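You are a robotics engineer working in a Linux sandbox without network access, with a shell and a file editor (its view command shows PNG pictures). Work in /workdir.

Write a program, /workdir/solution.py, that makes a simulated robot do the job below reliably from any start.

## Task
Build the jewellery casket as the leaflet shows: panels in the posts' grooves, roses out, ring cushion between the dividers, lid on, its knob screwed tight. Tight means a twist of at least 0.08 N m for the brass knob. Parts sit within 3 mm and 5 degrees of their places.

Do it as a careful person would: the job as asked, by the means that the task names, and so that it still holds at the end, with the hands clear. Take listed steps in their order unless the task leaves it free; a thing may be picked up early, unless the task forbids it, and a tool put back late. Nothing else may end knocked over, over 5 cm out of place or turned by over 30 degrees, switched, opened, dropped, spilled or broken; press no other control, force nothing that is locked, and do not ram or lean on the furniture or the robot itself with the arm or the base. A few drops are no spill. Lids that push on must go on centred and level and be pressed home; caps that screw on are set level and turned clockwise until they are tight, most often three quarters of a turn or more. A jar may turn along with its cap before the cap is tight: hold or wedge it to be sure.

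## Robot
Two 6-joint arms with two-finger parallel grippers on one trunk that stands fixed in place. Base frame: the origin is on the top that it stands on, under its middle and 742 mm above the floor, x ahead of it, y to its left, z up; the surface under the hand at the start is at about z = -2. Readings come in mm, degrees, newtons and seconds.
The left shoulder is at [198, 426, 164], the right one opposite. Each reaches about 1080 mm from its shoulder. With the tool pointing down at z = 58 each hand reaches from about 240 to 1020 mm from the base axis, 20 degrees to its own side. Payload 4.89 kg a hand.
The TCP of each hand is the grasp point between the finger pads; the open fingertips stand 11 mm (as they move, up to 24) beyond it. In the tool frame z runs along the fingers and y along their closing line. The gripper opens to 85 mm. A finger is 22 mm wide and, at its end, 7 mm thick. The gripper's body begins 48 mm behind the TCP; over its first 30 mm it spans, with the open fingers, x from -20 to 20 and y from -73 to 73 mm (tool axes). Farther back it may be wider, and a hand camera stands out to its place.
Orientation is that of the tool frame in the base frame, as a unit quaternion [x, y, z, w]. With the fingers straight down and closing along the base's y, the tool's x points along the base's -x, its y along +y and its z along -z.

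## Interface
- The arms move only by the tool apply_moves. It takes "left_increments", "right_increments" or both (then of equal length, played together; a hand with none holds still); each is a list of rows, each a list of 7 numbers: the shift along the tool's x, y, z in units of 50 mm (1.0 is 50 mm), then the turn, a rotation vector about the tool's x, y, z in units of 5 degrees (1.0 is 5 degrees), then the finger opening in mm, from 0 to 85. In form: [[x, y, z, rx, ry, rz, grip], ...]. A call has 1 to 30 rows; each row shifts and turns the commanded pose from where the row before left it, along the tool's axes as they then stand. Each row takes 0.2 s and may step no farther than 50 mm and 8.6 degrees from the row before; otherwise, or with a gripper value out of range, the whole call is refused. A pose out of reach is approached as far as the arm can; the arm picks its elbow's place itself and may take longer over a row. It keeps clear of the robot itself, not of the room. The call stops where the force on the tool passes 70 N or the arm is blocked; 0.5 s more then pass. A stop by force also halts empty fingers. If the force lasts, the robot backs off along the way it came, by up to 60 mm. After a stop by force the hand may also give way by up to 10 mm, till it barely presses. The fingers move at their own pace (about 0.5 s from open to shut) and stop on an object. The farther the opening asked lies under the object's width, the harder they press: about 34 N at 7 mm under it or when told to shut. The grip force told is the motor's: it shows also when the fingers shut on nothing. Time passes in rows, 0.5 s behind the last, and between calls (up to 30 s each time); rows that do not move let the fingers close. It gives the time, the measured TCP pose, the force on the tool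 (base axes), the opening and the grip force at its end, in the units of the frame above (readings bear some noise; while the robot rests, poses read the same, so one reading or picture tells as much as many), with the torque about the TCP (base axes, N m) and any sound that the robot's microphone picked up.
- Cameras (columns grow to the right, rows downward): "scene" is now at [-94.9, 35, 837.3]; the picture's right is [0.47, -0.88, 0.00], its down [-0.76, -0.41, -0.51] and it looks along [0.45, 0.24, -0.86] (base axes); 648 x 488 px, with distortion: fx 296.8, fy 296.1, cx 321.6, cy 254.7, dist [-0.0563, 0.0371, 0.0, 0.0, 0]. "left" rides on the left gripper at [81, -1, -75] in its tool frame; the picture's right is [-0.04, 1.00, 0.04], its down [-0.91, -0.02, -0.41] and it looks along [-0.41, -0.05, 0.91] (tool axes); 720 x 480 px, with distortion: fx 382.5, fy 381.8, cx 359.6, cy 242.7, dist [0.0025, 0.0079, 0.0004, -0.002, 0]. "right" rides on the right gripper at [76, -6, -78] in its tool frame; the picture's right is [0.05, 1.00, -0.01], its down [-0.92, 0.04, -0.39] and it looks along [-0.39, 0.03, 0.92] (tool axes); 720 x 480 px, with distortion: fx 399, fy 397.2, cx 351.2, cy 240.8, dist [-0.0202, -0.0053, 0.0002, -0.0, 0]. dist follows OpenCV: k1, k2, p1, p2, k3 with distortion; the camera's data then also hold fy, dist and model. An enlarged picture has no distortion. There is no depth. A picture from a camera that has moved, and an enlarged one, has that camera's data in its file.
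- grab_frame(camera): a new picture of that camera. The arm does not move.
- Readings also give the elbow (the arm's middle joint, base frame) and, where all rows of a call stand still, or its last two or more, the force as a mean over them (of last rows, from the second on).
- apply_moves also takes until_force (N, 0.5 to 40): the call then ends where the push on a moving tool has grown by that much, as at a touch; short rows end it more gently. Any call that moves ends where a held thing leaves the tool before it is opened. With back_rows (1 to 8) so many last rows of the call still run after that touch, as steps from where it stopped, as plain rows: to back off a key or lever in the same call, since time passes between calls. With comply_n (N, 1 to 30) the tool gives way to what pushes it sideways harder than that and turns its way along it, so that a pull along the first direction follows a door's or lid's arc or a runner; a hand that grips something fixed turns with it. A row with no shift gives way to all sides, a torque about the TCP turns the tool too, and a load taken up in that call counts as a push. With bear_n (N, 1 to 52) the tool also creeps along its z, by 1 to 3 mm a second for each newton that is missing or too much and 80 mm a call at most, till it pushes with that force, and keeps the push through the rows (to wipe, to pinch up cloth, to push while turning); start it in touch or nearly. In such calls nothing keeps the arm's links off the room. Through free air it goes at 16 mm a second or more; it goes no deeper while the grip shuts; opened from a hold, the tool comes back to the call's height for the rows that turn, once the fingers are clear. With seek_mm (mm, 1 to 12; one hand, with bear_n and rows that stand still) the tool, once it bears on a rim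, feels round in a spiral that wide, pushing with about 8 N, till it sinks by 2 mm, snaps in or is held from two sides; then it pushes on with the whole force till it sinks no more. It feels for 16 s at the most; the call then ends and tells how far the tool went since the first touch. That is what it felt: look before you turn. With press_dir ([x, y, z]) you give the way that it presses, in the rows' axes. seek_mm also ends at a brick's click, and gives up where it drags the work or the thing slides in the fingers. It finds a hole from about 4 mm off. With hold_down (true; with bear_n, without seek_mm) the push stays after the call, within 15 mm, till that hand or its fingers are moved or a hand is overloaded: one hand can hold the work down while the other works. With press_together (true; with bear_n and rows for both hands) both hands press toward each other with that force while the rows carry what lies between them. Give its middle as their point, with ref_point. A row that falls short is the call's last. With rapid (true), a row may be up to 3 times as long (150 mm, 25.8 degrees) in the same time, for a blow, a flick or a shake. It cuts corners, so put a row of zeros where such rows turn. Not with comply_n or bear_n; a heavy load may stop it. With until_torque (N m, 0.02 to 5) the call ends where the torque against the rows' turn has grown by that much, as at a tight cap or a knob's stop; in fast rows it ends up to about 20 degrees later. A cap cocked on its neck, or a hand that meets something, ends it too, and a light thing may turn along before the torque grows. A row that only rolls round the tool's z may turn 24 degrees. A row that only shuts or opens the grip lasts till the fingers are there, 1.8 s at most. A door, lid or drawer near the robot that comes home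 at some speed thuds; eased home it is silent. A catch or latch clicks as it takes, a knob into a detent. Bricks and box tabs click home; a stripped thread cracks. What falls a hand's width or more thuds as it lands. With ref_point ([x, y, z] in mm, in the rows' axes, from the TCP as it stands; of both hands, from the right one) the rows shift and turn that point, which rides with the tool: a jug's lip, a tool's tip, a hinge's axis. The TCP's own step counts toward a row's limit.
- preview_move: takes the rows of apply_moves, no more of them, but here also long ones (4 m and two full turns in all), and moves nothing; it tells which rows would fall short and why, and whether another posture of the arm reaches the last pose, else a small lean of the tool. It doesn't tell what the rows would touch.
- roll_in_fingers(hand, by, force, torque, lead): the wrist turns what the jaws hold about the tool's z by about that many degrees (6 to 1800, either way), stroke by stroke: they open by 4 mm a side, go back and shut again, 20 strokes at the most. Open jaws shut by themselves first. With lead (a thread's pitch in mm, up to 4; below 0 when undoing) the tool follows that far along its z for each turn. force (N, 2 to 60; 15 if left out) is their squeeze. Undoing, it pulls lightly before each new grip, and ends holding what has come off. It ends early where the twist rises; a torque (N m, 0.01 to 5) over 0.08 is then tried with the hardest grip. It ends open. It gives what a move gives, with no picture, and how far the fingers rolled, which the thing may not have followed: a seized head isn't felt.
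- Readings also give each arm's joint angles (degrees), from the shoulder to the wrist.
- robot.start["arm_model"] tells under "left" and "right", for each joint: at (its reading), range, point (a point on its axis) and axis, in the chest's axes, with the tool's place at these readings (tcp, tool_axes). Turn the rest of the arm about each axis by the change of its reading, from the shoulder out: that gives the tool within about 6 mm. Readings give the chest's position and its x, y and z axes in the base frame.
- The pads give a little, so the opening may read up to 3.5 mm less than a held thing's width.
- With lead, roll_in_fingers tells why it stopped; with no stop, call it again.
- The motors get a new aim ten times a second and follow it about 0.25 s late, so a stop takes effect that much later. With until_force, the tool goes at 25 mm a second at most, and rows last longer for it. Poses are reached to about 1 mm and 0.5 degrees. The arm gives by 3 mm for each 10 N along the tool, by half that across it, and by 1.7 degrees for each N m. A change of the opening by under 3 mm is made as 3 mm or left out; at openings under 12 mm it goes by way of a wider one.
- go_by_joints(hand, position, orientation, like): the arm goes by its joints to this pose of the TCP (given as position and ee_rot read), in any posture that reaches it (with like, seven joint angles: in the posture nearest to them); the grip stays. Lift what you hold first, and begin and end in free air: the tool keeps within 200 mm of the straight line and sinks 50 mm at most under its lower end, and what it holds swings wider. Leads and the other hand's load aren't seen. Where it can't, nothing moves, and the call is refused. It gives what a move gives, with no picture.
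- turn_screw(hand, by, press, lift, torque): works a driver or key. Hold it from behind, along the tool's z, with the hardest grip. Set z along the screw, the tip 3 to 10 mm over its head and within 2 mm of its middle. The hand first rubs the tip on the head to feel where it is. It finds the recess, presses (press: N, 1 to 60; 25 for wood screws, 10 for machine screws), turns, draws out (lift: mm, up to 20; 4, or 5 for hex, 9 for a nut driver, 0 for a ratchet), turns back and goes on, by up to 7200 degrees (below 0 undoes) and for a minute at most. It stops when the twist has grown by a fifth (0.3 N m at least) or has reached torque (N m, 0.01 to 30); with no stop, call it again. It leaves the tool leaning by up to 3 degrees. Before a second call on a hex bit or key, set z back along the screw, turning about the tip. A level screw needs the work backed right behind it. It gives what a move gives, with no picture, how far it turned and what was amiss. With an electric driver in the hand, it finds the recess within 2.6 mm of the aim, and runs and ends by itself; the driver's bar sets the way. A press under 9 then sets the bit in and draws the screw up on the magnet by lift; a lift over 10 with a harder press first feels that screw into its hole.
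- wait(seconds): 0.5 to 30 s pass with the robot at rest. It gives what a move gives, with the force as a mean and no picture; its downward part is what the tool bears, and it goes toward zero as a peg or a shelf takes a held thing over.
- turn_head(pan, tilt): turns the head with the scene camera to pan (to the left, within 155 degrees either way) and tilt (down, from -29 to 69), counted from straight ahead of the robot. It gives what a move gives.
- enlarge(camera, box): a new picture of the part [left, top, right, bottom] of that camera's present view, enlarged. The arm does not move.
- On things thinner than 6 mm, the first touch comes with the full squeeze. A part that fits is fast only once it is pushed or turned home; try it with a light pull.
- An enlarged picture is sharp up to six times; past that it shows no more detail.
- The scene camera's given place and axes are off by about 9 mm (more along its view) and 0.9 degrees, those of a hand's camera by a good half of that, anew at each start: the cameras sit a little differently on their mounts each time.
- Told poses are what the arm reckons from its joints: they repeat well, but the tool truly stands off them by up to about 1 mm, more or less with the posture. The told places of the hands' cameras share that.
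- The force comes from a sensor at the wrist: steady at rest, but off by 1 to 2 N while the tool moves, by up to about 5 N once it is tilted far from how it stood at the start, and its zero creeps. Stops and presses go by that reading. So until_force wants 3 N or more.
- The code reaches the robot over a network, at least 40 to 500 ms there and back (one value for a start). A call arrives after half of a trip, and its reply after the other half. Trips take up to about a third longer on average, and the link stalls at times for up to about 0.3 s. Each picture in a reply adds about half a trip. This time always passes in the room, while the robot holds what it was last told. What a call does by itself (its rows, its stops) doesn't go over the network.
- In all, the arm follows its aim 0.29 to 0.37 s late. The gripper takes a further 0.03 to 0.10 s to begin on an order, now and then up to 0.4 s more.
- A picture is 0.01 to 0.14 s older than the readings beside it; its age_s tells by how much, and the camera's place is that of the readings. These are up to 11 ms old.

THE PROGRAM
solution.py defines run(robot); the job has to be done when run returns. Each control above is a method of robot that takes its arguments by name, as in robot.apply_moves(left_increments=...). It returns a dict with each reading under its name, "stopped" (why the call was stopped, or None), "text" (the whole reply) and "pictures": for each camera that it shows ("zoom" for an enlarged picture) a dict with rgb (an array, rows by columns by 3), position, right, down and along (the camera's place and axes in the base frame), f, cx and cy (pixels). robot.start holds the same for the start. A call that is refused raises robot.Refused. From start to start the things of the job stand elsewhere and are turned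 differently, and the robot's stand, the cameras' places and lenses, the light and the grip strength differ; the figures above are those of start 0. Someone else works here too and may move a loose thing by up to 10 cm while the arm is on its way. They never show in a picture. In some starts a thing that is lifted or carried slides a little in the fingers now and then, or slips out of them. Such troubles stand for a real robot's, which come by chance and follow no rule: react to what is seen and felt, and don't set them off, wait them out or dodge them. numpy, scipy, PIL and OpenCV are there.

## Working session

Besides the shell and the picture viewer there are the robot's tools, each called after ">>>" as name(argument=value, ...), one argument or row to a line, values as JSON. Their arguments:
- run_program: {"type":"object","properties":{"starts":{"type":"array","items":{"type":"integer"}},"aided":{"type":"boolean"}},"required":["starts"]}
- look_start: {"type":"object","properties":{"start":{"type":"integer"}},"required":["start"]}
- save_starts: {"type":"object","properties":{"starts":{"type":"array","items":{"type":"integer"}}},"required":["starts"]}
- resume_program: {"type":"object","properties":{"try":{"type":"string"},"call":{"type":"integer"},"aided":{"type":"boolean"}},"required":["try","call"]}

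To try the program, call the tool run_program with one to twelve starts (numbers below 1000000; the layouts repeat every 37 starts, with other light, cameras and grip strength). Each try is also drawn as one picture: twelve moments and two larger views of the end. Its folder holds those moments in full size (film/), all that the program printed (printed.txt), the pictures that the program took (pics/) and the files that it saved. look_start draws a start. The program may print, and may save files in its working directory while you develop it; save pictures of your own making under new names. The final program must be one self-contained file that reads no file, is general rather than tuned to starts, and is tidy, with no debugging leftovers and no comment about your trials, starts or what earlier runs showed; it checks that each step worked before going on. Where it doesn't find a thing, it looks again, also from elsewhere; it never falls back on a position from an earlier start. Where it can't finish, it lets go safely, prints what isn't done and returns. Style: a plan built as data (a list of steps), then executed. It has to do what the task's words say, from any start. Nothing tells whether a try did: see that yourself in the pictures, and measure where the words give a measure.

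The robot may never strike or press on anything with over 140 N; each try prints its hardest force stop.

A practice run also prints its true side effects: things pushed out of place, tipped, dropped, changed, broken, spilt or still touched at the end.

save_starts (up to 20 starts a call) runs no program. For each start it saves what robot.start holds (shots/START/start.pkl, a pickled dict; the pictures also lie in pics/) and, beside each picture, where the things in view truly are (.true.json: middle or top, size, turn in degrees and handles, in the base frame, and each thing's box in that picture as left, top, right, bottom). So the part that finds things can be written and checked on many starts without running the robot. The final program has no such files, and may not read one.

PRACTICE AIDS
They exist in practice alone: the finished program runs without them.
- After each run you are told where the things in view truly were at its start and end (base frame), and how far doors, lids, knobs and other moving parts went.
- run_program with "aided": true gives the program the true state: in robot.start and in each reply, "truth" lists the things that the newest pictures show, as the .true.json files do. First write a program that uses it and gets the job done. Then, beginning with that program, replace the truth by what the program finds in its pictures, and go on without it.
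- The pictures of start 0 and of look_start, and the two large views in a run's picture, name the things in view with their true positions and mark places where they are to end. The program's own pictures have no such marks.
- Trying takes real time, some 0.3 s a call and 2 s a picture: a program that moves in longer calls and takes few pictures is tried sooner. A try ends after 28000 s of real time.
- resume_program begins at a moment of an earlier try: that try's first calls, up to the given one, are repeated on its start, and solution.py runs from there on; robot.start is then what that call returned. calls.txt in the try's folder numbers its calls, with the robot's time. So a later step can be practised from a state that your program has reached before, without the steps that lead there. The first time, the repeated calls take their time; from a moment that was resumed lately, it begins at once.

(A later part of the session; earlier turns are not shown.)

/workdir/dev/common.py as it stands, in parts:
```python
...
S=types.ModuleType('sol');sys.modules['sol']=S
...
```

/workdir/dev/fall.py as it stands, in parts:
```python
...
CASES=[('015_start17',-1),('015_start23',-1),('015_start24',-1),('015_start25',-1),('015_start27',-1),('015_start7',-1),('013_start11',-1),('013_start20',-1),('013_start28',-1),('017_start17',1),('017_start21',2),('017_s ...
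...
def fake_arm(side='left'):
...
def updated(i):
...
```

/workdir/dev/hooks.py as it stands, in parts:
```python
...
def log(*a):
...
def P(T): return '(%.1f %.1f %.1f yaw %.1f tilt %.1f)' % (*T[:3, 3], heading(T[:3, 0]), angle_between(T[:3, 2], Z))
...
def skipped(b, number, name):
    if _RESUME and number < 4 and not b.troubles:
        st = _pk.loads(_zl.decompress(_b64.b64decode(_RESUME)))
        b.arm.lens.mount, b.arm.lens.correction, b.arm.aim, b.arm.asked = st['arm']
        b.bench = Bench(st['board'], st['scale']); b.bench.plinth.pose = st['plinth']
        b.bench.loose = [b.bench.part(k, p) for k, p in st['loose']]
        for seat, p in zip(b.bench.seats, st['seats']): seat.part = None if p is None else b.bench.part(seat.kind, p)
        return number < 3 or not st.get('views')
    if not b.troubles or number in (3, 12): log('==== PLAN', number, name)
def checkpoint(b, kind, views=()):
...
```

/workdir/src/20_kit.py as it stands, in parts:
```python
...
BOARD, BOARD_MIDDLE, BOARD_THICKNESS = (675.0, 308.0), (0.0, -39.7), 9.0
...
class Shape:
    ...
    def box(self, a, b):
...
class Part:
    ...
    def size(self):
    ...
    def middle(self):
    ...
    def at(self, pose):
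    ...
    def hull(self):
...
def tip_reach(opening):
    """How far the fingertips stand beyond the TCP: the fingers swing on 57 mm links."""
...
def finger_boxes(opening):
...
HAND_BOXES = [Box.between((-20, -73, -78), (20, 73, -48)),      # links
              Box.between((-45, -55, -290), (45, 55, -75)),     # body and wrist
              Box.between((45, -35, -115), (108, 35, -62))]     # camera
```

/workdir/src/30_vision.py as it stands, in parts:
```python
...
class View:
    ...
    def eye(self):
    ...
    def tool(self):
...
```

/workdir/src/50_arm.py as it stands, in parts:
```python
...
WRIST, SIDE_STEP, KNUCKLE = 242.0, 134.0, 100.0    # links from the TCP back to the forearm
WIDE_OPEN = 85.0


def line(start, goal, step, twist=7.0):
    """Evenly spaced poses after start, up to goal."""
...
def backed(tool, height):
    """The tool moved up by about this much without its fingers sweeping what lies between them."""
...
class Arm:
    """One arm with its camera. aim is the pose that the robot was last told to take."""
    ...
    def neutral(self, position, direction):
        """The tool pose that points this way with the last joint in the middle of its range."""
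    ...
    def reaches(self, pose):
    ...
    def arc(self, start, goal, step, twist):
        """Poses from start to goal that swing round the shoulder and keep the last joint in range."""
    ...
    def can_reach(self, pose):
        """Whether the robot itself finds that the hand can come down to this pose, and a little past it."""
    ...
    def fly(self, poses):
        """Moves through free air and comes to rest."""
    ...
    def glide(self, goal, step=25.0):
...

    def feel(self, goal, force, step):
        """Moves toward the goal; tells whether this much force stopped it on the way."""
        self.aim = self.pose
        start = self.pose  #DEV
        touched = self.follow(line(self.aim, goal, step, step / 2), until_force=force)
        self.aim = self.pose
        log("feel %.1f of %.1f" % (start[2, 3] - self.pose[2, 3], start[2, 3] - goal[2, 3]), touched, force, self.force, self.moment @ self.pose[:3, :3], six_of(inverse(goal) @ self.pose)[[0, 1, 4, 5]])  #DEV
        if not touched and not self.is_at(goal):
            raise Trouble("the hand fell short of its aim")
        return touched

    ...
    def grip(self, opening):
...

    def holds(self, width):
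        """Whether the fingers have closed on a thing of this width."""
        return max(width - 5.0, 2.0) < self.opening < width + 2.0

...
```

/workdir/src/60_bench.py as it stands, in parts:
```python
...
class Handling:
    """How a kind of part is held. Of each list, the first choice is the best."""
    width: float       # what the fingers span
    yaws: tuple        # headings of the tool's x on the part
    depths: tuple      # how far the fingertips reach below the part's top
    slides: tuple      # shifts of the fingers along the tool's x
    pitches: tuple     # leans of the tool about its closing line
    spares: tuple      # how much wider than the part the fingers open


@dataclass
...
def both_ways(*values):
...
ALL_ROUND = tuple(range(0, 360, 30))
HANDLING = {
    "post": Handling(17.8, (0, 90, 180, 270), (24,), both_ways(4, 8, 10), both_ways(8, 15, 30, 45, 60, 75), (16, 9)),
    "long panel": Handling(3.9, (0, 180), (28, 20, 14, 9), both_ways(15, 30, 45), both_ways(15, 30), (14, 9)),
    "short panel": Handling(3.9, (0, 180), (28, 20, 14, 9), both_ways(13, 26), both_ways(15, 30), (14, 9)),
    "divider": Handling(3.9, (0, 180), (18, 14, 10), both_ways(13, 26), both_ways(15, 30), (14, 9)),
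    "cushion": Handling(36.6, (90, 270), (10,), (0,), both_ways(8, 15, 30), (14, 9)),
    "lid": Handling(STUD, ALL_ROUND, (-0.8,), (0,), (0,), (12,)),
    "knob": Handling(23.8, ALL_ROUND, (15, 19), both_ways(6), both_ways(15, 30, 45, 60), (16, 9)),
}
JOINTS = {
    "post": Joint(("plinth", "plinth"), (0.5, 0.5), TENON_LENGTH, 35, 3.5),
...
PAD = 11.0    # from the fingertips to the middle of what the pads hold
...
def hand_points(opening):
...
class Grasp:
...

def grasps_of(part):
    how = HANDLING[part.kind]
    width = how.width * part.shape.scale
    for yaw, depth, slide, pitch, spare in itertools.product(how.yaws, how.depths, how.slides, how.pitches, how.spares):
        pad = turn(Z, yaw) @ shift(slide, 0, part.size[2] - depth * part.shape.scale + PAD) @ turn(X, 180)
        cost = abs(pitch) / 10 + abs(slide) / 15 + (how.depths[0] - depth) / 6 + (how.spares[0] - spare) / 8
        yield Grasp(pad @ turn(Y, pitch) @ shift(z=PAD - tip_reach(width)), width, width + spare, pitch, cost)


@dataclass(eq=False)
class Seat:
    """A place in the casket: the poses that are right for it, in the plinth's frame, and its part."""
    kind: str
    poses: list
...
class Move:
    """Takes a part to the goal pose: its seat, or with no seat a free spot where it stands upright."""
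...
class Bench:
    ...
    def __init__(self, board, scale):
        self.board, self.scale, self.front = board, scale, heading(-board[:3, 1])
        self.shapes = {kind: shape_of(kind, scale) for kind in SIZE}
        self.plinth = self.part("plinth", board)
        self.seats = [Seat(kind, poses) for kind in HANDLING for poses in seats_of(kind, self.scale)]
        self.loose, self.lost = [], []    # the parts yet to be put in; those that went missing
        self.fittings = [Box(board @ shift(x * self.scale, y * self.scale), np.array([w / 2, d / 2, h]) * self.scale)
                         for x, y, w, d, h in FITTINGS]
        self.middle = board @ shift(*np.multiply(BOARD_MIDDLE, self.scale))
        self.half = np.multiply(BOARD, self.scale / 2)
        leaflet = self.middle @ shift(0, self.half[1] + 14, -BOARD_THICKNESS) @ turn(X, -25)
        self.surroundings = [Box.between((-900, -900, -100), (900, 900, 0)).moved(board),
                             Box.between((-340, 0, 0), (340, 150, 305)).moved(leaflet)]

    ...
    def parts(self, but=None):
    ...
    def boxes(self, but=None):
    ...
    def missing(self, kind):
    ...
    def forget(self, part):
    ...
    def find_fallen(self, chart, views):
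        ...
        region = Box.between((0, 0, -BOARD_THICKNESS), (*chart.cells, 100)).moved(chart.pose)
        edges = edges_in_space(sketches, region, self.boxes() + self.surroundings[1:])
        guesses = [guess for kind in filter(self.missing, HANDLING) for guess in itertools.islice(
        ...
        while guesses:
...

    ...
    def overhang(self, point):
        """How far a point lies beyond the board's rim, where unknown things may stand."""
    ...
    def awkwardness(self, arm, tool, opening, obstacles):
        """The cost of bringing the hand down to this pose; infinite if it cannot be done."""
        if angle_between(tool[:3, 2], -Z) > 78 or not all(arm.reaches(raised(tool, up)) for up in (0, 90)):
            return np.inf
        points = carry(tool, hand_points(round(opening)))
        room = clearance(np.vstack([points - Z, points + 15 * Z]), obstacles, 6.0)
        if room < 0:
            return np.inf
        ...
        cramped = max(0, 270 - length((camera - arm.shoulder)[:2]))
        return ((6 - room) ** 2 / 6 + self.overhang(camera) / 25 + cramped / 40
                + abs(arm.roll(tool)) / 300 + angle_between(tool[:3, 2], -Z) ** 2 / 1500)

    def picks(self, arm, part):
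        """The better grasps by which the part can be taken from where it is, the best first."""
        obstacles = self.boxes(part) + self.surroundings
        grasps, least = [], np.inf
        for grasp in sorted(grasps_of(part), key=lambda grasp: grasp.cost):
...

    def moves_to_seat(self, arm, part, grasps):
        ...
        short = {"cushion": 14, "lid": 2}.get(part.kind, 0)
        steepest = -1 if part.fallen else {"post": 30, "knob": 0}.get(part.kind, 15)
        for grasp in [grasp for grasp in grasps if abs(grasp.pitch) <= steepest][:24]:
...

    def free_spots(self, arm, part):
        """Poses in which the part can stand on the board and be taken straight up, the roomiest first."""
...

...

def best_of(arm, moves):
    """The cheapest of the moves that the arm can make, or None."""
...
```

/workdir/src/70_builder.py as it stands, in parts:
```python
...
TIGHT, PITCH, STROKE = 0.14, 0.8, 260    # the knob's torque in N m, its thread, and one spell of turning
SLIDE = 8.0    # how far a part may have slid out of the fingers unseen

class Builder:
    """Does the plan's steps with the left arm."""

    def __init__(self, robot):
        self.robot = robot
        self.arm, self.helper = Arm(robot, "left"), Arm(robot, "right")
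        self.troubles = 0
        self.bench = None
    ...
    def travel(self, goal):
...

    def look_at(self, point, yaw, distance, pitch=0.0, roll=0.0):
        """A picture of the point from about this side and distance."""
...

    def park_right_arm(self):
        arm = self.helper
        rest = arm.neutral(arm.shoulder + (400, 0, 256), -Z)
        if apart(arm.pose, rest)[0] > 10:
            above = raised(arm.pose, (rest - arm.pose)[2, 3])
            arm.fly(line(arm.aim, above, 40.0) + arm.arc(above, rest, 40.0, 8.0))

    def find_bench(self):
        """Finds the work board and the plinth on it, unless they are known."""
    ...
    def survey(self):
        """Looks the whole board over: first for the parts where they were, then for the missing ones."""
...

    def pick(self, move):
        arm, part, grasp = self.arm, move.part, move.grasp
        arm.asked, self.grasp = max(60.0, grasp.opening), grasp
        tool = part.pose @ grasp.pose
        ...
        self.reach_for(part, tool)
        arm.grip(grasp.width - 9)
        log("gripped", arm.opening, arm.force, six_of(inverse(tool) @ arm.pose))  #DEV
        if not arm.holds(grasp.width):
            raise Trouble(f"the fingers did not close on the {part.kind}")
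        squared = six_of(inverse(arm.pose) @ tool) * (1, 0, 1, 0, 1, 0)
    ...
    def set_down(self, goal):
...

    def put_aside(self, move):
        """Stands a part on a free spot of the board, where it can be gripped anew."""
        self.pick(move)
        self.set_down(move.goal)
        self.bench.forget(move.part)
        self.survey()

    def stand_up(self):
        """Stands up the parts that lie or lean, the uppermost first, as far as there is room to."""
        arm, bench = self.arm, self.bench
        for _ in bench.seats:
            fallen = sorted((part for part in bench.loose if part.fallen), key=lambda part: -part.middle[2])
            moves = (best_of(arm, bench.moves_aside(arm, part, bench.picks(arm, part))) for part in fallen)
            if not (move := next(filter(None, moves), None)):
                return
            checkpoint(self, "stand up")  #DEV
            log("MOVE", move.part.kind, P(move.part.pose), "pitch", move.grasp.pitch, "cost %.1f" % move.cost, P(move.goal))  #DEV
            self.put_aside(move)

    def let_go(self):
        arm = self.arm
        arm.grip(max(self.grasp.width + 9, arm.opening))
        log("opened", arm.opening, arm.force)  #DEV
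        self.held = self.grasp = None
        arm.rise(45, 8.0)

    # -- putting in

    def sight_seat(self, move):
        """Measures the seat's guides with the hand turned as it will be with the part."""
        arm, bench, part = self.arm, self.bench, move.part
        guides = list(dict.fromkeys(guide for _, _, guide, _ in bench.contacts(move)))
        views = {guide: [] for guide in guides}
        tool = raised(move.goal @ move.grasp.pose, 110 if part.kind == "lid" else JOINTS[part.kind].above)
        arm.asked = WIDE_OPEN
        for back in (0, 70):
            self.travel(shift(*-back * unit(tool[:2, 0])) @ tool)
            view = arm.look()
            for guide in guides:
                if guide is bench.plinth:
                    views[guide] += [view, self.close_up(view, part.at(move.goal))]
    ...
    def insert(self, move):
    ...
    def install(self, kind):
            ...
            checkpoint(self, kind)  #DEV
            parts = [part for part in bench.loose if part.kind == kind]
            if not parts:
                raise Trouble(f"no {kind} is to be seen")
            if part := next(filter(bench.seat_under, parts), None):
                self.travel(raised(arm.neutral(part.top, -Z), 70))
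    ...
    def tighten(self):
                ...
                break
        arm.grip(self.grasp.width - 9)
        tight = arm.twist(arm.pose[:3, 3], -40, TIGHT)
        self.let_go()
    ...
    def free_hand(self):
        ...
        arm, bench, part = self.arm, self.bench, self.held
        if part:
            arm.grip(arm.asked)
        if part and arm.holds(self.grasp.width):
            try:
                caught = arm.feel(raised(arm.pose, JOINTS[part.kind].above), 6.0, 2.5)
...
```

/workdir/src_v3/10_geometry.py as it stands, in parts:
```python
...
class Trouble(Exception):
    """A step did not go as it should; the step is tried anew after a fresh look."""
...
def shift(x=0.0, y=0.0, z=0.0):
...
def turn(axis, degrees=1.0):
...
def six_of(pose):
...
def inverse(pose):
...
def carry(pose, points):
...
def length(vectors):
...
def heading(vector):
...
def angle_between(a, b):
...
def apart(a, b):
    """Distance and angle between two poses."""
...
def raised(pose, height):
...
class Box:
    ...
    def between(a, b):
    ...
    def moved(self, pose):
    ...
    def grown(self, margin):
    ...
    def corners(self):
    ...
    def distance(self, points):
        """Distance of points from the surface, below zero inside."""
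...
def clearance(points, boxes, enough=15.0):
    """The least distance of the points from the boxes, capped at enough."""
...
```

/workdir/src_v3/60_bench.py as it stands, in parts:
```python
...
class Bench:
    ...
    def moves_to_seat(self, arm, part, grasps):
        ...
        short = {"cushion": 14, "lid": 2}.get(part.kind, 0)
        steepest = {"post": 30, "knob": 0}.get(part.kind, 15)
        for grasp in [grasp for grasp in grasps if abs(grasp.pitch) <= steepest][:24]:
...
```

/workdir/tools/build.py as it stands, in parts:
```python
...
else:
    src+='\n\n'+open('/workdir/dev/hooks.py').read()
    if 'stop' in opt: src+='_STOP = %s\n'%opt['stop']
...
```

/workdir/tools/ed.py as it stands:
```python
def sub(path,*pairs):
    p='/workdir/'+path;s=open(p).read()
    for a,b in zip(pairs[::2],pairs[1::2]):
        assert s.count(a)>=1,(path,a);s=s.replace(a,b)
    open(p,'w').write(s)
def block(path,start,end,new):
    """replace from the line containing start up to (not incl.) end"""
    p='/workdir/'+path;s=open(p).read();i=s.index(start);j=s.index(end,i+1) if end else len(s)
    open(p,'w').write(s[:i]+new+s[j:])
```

```bash
cd /workdir && cat > /tmp/e5.py <<'EOF'
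import sys; sys.path.insert(0,'/workdir/tools')
from ed import sub, block
sub('src/60_bench.py',
'''    spares: tuple      # how much wider than the part the fingers open
''','''    spares: tuple      # how much wider than the part the fingers open
    tops: tuple = ((0, 0, 0),)    # the turns that bring other faces of the part to the top
''',
'''(24,), both_ways(4, 8, 10), both_ways(8, 15, 30, 45, 60, 75), (16, 9)),''','''(24,), both_ways(4, 8), both_ways(8, 15, 30, 45), (16, 9)),''',
'''Handling(23.8, ALL_ROUND, (15, 19), both_ways(6), both_ways(15, 30, 45, 60), (16, 9)),
}
''','''Handling(23.8, ALL_ROUND, (15,), (0,), both_ways(15, 30), (16, 9)),
}
FACES = ((90, 0, 0), (-90, 0, 0))
RESCUE = {    # further ways to hold a part that has fallen
    "post": Handling(17.8, (0, 90, 180, 270), (24, 16, 34, 44), both_ways(4, 8, 12), both_ways(*range(30, 106, 15)), (14, 7)),
    "long panel": Handling(49.5, (0, 180), (8, 5, 4, 3), both_ways(15, 30, 45, 60), both_ways(15, 30), (12, 7), FACES),
    "short panel": Handling(49.5, (0, 180), (8, 5, 4, 3), (12, -12, 24, -24, 36, -36), both_ways(15, 30), (12, 7), FACES),
    "divider": Handling(33.7, (0, 180), (8, 5, 4, 3), (12, -12, 24, -24, 36, -36), both_ways(15, 30), (12, 7), FACES),
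    "cushion": Handling(29.5, (90, 270), (18, 12), (22, -22, 34, -34), both_ways(15, 30), (14, 9), ((0, 90, 0), (0, -90, 0))),
    "knob": Handling(23.8, (0, 90, 180, 270), (19,), both_ways(4, 8), both_ways(*range(30, 151, 15)), (14, 7)),
}
''',
'''        self.surroundings = [Box.between((-900, -900, -100), (900, 900, 0)).moved(board),
''','''        self.surroundings = [Box.between((-900, -900, -100), (900, 900, -BOARD_THICKNESS)).moved(board),
                             Box.between((*-self.half, -100), (*self.half, 0)).moved(self.middle),
''','self.surroundings[1:]','self.surroundings[2:]',
'''self.overhang(camera) / 25 + cramped / 40
''','''cramped / 40 + (self.overhang(camera) + self.overhang(carry(tool, -150 * Z))) / 25
''',
'''    def picks(self, arm, part):
        """The better grasps by which the part can be taken from where it is, the best first."""
        obstacles = self.boxes(part) + self.surroundings
''','''    def picks(self, arm, part, others=()):
        """The better grasps by which the part can be taken from where it is, the best first."""
        obstacles = self.boxes(part) + self.surroundings + list(others)
''',
'''        if angle_between(tool[:3, 2], -Z) > 78 or not all(''','''        if tool[2, 2] > -0.2 or abs(tool[2, 1]) > 0.78 or not all(''',
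'''        points = carry(tool, hand_points(round(opening)))
        room = clearance(np.vstack([points - Z, points + 15 * Z]), obstacles, 6.0)
''','''        points = [carry(backed(tool, up), hand_points(round(opening))) for up in (-1, 15)]
        room = clearance(np.vstack(points), obstacles, 6.0)
''',
'''        steepest = -1 if part.fallen else {''','''        steepest = {''')
block('src/60_bench.py','def grasps_of','@dataclass(eq=False)\nclass Seat','''def grasps_of(part):
    for how in [HANDLING[part.kind]] + ([RESCUE[part.kind]] if part.fallen else []):
        width = how.width * part.shape.scale
        tops = [shift(z=part.size[2] / 2) @ way @ shift(z=abs(way[:3, 2] @ part.size) / 2) for way in map(turn, how.tops)]
        for top, yaw, depth, slide, pitch in itertools.product(tops, how.yaws, how.depths, how.slides, how.pitches):
            pad = top @ turn(Z, yaw) @ shift(slide, 0, PAD - depth * part.shape.scale) @ turn(X, 180)
            pose = pad @ turn(Y, pitch) @ shift(z=PAD - tip_reach(width))
            cost = abs(pitch) / (20 if part.fallen else 10) + abs(slide) / 15 + abs(how.depths[0] - depth) / 6
            for spare in how.spares:
                yield Grasp(pose, width, width + spare, pitch, cost + (how.spares[0] - spare) / 8)


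''')
block('src/60_bench.py','    def free_spots','def best_of','''    def free_spots(self, arm, part, rest):
        """Poses in which the part can rest like this on the board and be taken again, the roomiest first."""
        obstacles, skin = self.boxes(part), part.at(np.eye(4)).hull().skin(8)
        grid = itertools.product(*[np.arange(25 - half, half - 25, 15) for half in self.half])
        places = carry(self.middle, [(x, y, 5) for x, y in grid])
        places = places[np.abs(length((places - arm.shoulder)[:, :2]) - 520) < 260]
        room = np.min([box.distance(places) for box in obstacles], 0)
        merit = np.minimum(room, 45) - length(places - part.middle) / 40
        for place in places[np.argsort(-merit)[:120]]:
            for yaw in ALL_ROUND:
                pose = shift(*place - 5 * Z) @ turn(Z, heading(self.board[:3, 0]) + yaw) @ rest
                points = carry(pose, skin)
                if clearance(points, obstacles) > 12 and not any(map(self.overhang, part.at(pose).hull().corners())):
                    yield pose

    def moves_aside(self, arm, part, grasps, rest=np.eye(4)):
        obstacles = self.boxes(part) + self.surroundings
        grasps = [grasp for grasp in grasps if carry(rest @ grasp.pose, hand_points(round(grasp.opening)))[:, 2].min() > 1]
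        moves = (Move(part, grasp, goal, None,
                      grasp.cost + self.awkwardness(arm, goal @ grasp.pose, grasp.opening, obstacles))
                 for goal in (self.free_spots(arm, part, rest) if grasps else ()) for grasp in grasps[:8])
        return itertools.islice((move for move in moves if move.cost < np.inf), 150)

    def plan(self, arm, parts):
        """The best move of one of these parts: to a seat, or else to where it can be gripped anew."""
        picks = [(part, grasps) for part in parts if (grasps := self.picks(arm, part))]
        for planner in (self.moves_to_seat, self.moves_aside):
            if move := best_of(arm, [move for part, grasps in picks for move in planner(arm, part, grasps)]):
                return move
        raise Trouble("there is no room to grip the " + parts[0].kind)

    def lay_out(self, arm, part, grasps):
        """A move that lays a post or the knob on its side where it can then be stood up, or None."""
        sides = [shift(-part.size[2] / 2, 0, part.size[0] / 2) @ turn(Y, 90) @ turn(Z, roll) for roll in range(0, 360, 90)]
        moves = [move for side in sides for move in self.moves_aside(arm, part, grasps[:2], side)]
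        for move in moves:
            move.cost += angle_between(move.goal[:2, 2], move.goal[:2, 3] - arm.shoulder[:2]) / 90
        for move in sorted(moves, key=lambda move: move.cost)[:30]:
            laid = part.at(move.goal)
            if best_of(arm, [move]) and best_of(arm, self.moves_aside(arm, laid, self.picks(arm, laid))):
                return move
        return None


''')
sub('src/50_arm.py','''    def feel(self''','''    def park(self):
        rest = self.neutral(self.shoulder + REST[self.side], -Z)
        if apart(self.pose, rest)[0] > 10:
            above = raised(self.aim, (rest - self.aim)[2, 3])
            self.fly(line(self.aim, above, 40.0) + self.arc(above, rest, 40.0, 8.0))

    def feel(self''','''WIDE_OPEN = 85.0
''','''WIDE_OPEN = 85.0
REST = {"left": (380, 180, 256), "right": (400, 0, 256)}    # where a hand waits, from its shoulder
''')
block('src/70_builder.py','    def park_right_arm','    def find_bench','''    def park_right_arm(self):
        self.arm = self.left
        self.right.park()

''')
block('src/70_builder.py','    def put_aside','    def let_go','''    def put_aside(self, move):
        """Puts a part on a free spot of the board, where it can be gripped anew."""
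        log("ASIDE", move.part.kind, P(move.part.pose), "pitch", move.grasp.pitch, "cost %.1f" % move.cost, P(move.goal))  #DEV
        self.pick(move.part, move.grasp)
        self.set_down(move.goal)

    def hand_over(self, part, grasp):
        """Holds a part that lay flat upright in the air, where the right hand takes it from above
        and stands it on the board. Tells whether there is a way to do so with this grasp."""
        giver, taker, bench = self.left, self.right, self.bench
        outward = heading(MEETING - giver.shoulder) - heading(grasp.pose[:3, 2])
        shown = part.at(shift(*MEETING) @ turn(Z, outward))
        hand = [box.grown(1.0).moved(shown.pose @ grasp.pose) for box in HAND_BOXES + finger_boxes(grasp.opening)]
        move = best_of(taker, bench.moves_aside(taker, shown, bench.picks(taker, shown, hand)))
        if not move or not giver.reaches(shown.pose @ grasp.pose):
            return False
        log("HAND OVER", part.kind, P(part.pose), six_of(grasp.pose), six_of(move.grasp.pose), P(move.goal))  #DEV
        self.pick(part, grasp)
        self.travel(shown.pose @ inverse(self.hold))
        tool, taker.asked = shown.pose @ move.grasp.pose, move.grasp.opening
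        taker.fly(taker.arc(taker.aim, raised(tool, 100), 40.0, 8.0))
        taker.glide(raised(tool, 35), 10.0)
        if taker.feel(tool, 4.0, 2.5) or not taker.clasp(move.grasp.width):
            taker.grip(move.grasp.opening)
            taker.park()
            raise Trouble(f"the right hand did not get the {part.kind}")
        giver.grip(grasp.opening)
        self.arm, self.grasp, self.hold, self.origin = taker, move.grasp, inverse(move.grasp.pose), move.goal
        giver.glide(giver.aim @ shift(z=-60), 10.0)
        giver.park()
        self.set_down(move.goal)
        self.park_right_arm()
        return True

    def rescue(self, part):
        """Stands a fallen part up, or lays it out for that; tells whether there is a way to."""
        arm, bench = self.arm, self.bench
        checkpoint(self, "rescue " + part.kind)  #DEV
        grasps = bench.picks(arm, part)
        move = best_of(arm, bench.moves_aside(arm, part, grasps))
        if not move and part.kind not in ("post", "knob"):
            return any(self.hand_over(part, grasp) for grasp in grasps[:8] if arm.can_reach(part.pose @ grasp.pose))
        if move := move or bench.lay_out(arm, part, grasps):
            self.put_aside(move)
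        return bool(move)

    def stand_up(self):
        """Stands up the parts that lie or lean, the uppermost first, as far as there is room to."""
        bench = self.bench
        for _ in bench.seats:
            fallen = sorted((part for part in bench.loose if part.fallen), key=lambda part: -part.middle[2])
            if not (part := next(filter(self.rescue, fallen), None)):
                return
            bench.forget(part)
            self.survey()

''')
sub('src/70_builder.py',
'''        self.arm, self.helper = Arm(robot, "left"), Arm(robot, "right")
''','''        self.left, self.right = Arm(robot, "left"), Arm(robot, "right")
        self.arm = self.left    # the arm at work
''',
'''    def pick(self, move):
        arm, part, grasp = self.arm, move.part, move.grasp
''','''    def pick(self, part, grasp):
        arm = self.arm
''',
'''        arm.grip(grasp.width - 9)
        log("gripped", arm.opening, arm.force, six_of(inverse(tool) @ arm.pose))  #DEV
        if not arm.holds(grasp.width):
''','''        if not arm.clasp(grasp.width):
''',
'''        if part:
            arm.grip(arm.asked)
        if part and arm.holds(self.grasp.width):
''','''        if part and arm.clasp(self.grasp.width):
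''',
'''        arm.grip(self.grasp.width - 9)
        tight = arm.twist''','''        tight = arm.clasp(self.grasp.width) and arm.twist''',
'''            self.pick(move)
            self.insert''','''            self.pick(move.part, move.grasp)
            self.insert''',
'''            parts = [part for part in bench.loose if part.kind == kind]
            if not parts:
                raise Trouble(f"no {kind} is to be seen")
''','''            parts = [part for part in bench.loose if part.kind == kind and not part.fallen]
            if not parts:
                raise Trouble(f"no {kind} stands ready")
''',
'''SLIDE = 8.0''','''MEETING = np.array([480.0, 0.0, 300.0])    # where one hand passes a part to the other
SLIDE = 8.0''',
'''    """Does the plan's steps with the left arm."""''','''    """Does the plan's steps with the left arm; the right one only helps to stand up fallen parts."""''')
block('src/50_arm.py','    def holds','    def look','''    def clasp(self, width):
        """Closes the fingers; tells whether they hold a thing of this width."""
        self.grip(width - 9)
        log("gripped", self.opening, self.force)  #DEV
        return max(width - 5.0, 2.0) < self.opening < width + 2.0

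''')
sub('dev/hooks.py','b.arm.lens','b.left.lens','b.arm.aim','b.left.aim','b.arm.asked','b.left.asked')
EOF
python /tmp/e5.py; cd dev; cat > t4.py <<'EOF'
from fall import *
arm=fake_arm();rt=fake_arm('right')
for i in map(int,sys.argv[1:]):
    B,views=updated(i);print(i,CASES[i],{k:B.missing(k) for k in S.HANDLING if B.missing(k)})
    for p in B.loose:
        if p.fallen:
            t=time.time();g=B.picks(arm,p);t1=time.time()-t;m=S.best_of(arm,B.moves_aside(arm,p,g));how='stand'
            if not m and p.kind in('post','knob'): m=B.lay_out(arm,p,g);how='lay'
            elif not m:
                for grasp in g[:8]:
                    outward = S.heading(S.MEETING - arm.shoulder) - S.heading(grasp.pose[:3, 2])
                    shown = p.at(S.shift(*S.MEETING) @ S.turn(S.Z, outward))
                    hand = [box.grown(1.0).moved(shown.pose @ grasp.pose) for box in S.HAND_BOXES + S.finger_boxes(grasp.opening)]
                    m = S.best_of(rt, B.moves_aside(rt, shown, B.picks(rt, shown, hand)));how='over %s %s %d'%(grasp.pose[:3,3].round(),m and m.grasp.pose[:3,3].round(),arm.reaches(shown.pose@grasp.pose))
                    if m: break
            print('  ',p.kind,S.carry(S.inverse(B.board),p.middle).round(),'tilt %.0f'%p.tilt,[(x.pitch,round(x.cost,1)) for x in g[:2]],how,m and (m.grasp.pitch,round(m.cost,1),S.carry(S.inverse(B.board),m.goal[:3,3]).round().tolist(),'lean %.0f'%S.angle_between((m.part.pose@m.grasp.pose)[:3,2],-S.Z)),'%.0f %.0f s'%(t1,time.time()-t),flush=True)
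EOF
(OMP_NUM_THREADS=1 python t4.py 5 6 7 8 9 11 4 > /tmp/a.txt 2>&1 & OMP_NUM_THREADS=1 python t4.py 0 1 2 3 > /tmp/b.txt 2>&1; wait); cat /tmp/a.txt /tmp/b.txt | sed 's/np.float64//g'
```

```text
5 ('015_start7', -1) {'short panel': 1}
   long panel [-217.   14.   15.] tilt 85 [] stand None 4 4 s
   short panel [-233.  -63.   17.] tilt 53 [] stand None 3 3 s
   divider [-217. -158.    9.] tilt 85 [(0, (2.6)), (0, (2.6))] over [12. 22. 16.] [-29.   0.  38.] 1 (-15, (10.5), [142.0, -83.0, 0.0], 'lean 15') 3 4 s
   post [ -48. -229.    1.] tilt 90 [(-105, (7.5)), (-90, (7.9))] stand (-45, (14.8), [-128.0, -158.0, 0.0], 'lean 45') 3 4 s
   post [  41. -177.    9.] tilt 90 [(-90, (5.7)), (-90, (5.9))] stand (-45, (10.0), [142.0, -68.0, 0.0], 'lean 45') 4 5 s
   post [ -48. -139.   21.] tilt 90 [(-60, (4.7)), (-75, (4.8))] stand (-30, (5.8), [-128.0, -98.0, 0.0], 'lean 60') 4 5 s
6 ('013_start11', -1) {}
   post [ -60. -140.   25.] tilt 47 [(-8, (3.4)), (-15, (3.4))] stand (-8, (3.4), [-125.0, -96.0, 0.0], 'lean 39') 9 10 s
7 ('013_start20', -1) {}
   post [  38. -138.   26.] tilt 44 [(8, (2.3)), (15, (2.4))] stand (8, (2.5), [229.0, -84.0, 0.0], 'lean 36') 6 6 s
8 ('013_start28', -1) {}
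   post [ -58. -100.    8.] tilt 90 [(90, (8.4)), (90, (8.5))] lay (90, (8.9), [-124.0, -30.0, 8.0], 'lean 1') 5 16 s
9 ('017_start17', 1) {}
11 ('017_start29', -1) {}
   knob [ 230. -123.   12.] tilt 92 [(-90, (5.4)), (-90, (5.5))] lay (-90, (6.8), [247.0, -109.0, 11.0], 'lean 2') 0 9 s
4 ('015_start27', -1) {'long panel': 1, 'short panel': 1}
   long panel [-216.   30.   15.] tilt 82 [(0, (1.5)), (0, (1.8))] over [  0. -18.  24.] None 1 None 2 30 s
   short panel [-194. -148.   13.] tilt 84 [(0, (2.4)), (0, (2.7))] over [-12.  18.  24.] [26. -0. 52.] 1 (0, (17.5), [152.0, -100.0, 0.0], 'lean 0') 3 6 s
   post [  55. -114.   14.] tilt 101 [(-60, (7.9)), (-45, (8.1))] stand (-45, (9.5), [-133.0, -85.0, 0.0], 'lean 56') 6 8 s
0 ('015_start17', -1) {}
   short panel [-222. -124.   13.] tilt 89 [(15, (2.8)), (0, (2.9))] over [ 15. -15.  24.] [-26.   0.  45.] 1 (0, (8.4), [250.0, -164.0, 0.0], 'lean 0') 3 5 s
   divider [-223.   -2.    9.] tilt 69 [] stand None 3 3 s
   knob [ 264. -112.   11.] tilt 69 [(-45, (3.4)), (45, (3.7))] stand (-30, (7.5), [295.0, -104.0, 0.0], 'lean 39') 1 2 s
   post [  94. -172.    9.] tilt 89 [(-90, (9.9)), (-105, (10.0))] stand (75, (19.3), [280.0, -74.0, 0.0], 'lean 14') 5 11 s
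1 ('015_start23', -1) {}
   long panel [-219.   92.    9.] tilt 70 [] stand None 3 3 s
   short panel [-228. -101.   13.] tilt 91 [(0, (3.7)), (0, (4.2))] over [-36. -20.  24.] [13.  0. 45.] 1 (0, (11.0), [135.0, -86.0, 0.0], 'lean 0') 4 6 s
   post [  28. -106.   16.] tilt 105 [(-60, (5.6)), (75, (5.7))] stand (75, (10.4), [285.0, -116.0, 0.0], 'lean 30') 4 7 s
   knob [ 250. -165.   12.] tilt 179 [] lay None 1 1 s
2 ('015_start24', -1) {}
   divider [-224.   -5.   14.] tilt 86 [] stand None 4 4 s
   long panel [-239.   23.   14.] tilt 86 [(0, (5.5)), (0, (5.6))] over [-60. -19.  24.] [ 0.  0. 45.] 1 (0, (10.2), [234.0, -150.0, 0.0], 'lean 0') 5 8 s
   knob [ 359. -103.    3.] tilt 70 [(60, (4.5)), (60, (4.6))] stand (-30, (8.9), [294.0, -90.0, 0.0], 'lean 40') 1 2 s
   post [  29. -150.   22.] tilt 90 [(-30, (4.9)), (60, (4.9))] stand (-30, (5.6), [-141.0, -60.0, 0.0], 'lean 60') 4 5 s
3 ('015_start25', -1) {}
   long panel [-224.   22.   14.] tilt 89 [(0, (4.3)), (0, (4.6))] over [45. 20. 24.] [-0. -0. 45.] 1 (0, (9.3), [300.0, -102.0, 0.0], 'lean 0') 3 7 s
   divider [-225.  -78.    9.] tilt 63 [] stand None 3 3 s
   divider [-223.  -21.   13.] tilt 49 [] stand None 6 6 s
   knob [ 249. -102.   13.] tilt 92 [] lay None 1 1 s
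   post [  50. -142.   22.] tilt 91 [(-90, (6.6)), (-105, (6.8))] stand (75, (14.8), [300.0, -147.0, 0.0], 'lean 16') 5 7 s
```

```bash
cd /workdir && cat > /tmp/e6.py <<'EOF'
import sys; sys.path.insert(0,'/workdir/tools')
from ed import sub, block
sub('src/60_bench.py','(0, 90, 180, 270), (19,), both_ways(4, 8)','(0, 90, 180, 270), (19, 25, 30), both_ways(4, 8)',
'np.minimum(room, 45) -','np.minimum(room, 70 if part.fallen else 45) -')
EOF
python /tmp/e6.py; cd dev; OMP_NUM_THREADS=1 python t4.py 1 8| sed 's/np.float64//g'; cd ..; python tools/build.py; cp -r src src_v4
```

```text
1 ('015_start23', -1) {}
   long panel [-219.   92.    9.] tilt 70 [] stand None 3 3 s
   short panel [-228. -101.   13.] tilt 91 [(0, (3.7)), (0, (4.2))] over [-36. -20.  24.] [13.  0. 45.] 1 (0, (11.0), [135.0, -86.0, 0.0], 'lean 0') 4 6 s
   post [  28. -106.   16.] tilt 105 [(-60, (5.6)), (75, (5.7))] stand (75, (10.4), [285.0, -116.0, 0.0], 'lean 30') 4 7 s
   knob [ 250. -165.   12.] tilt 179 [(150, (12.7)), (-150, (12.7))] lay None 3 3 s
8 ('013_start28', -1) {}
   post [ -58. -100.    8.] tilt 90 [(90, (8.4)), (90, (8.5))] lay (90, (8.9), [-124.0, -30.0, 8.0], 'lean 1') 5 15 s
2188 lines
```

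```bash
cd /workdir && sed -i 's/grasps\[:2\], side/grasps, side/' src/60_bench.py && cd dev && OMP_NUM_THREADS=1 python t4.py 1 | sed 's/np.float64//g' | tail -1; cd ..; python tools/build.py
```

```text
   knob [ 250. -165.   12.] tilt 179 [(150, (12.7)), (-150, (12.7))] lay (-105, (18.1), [274.0, -125.0, 11.0], 'lean 74') 3 15 s
2188 lines
```

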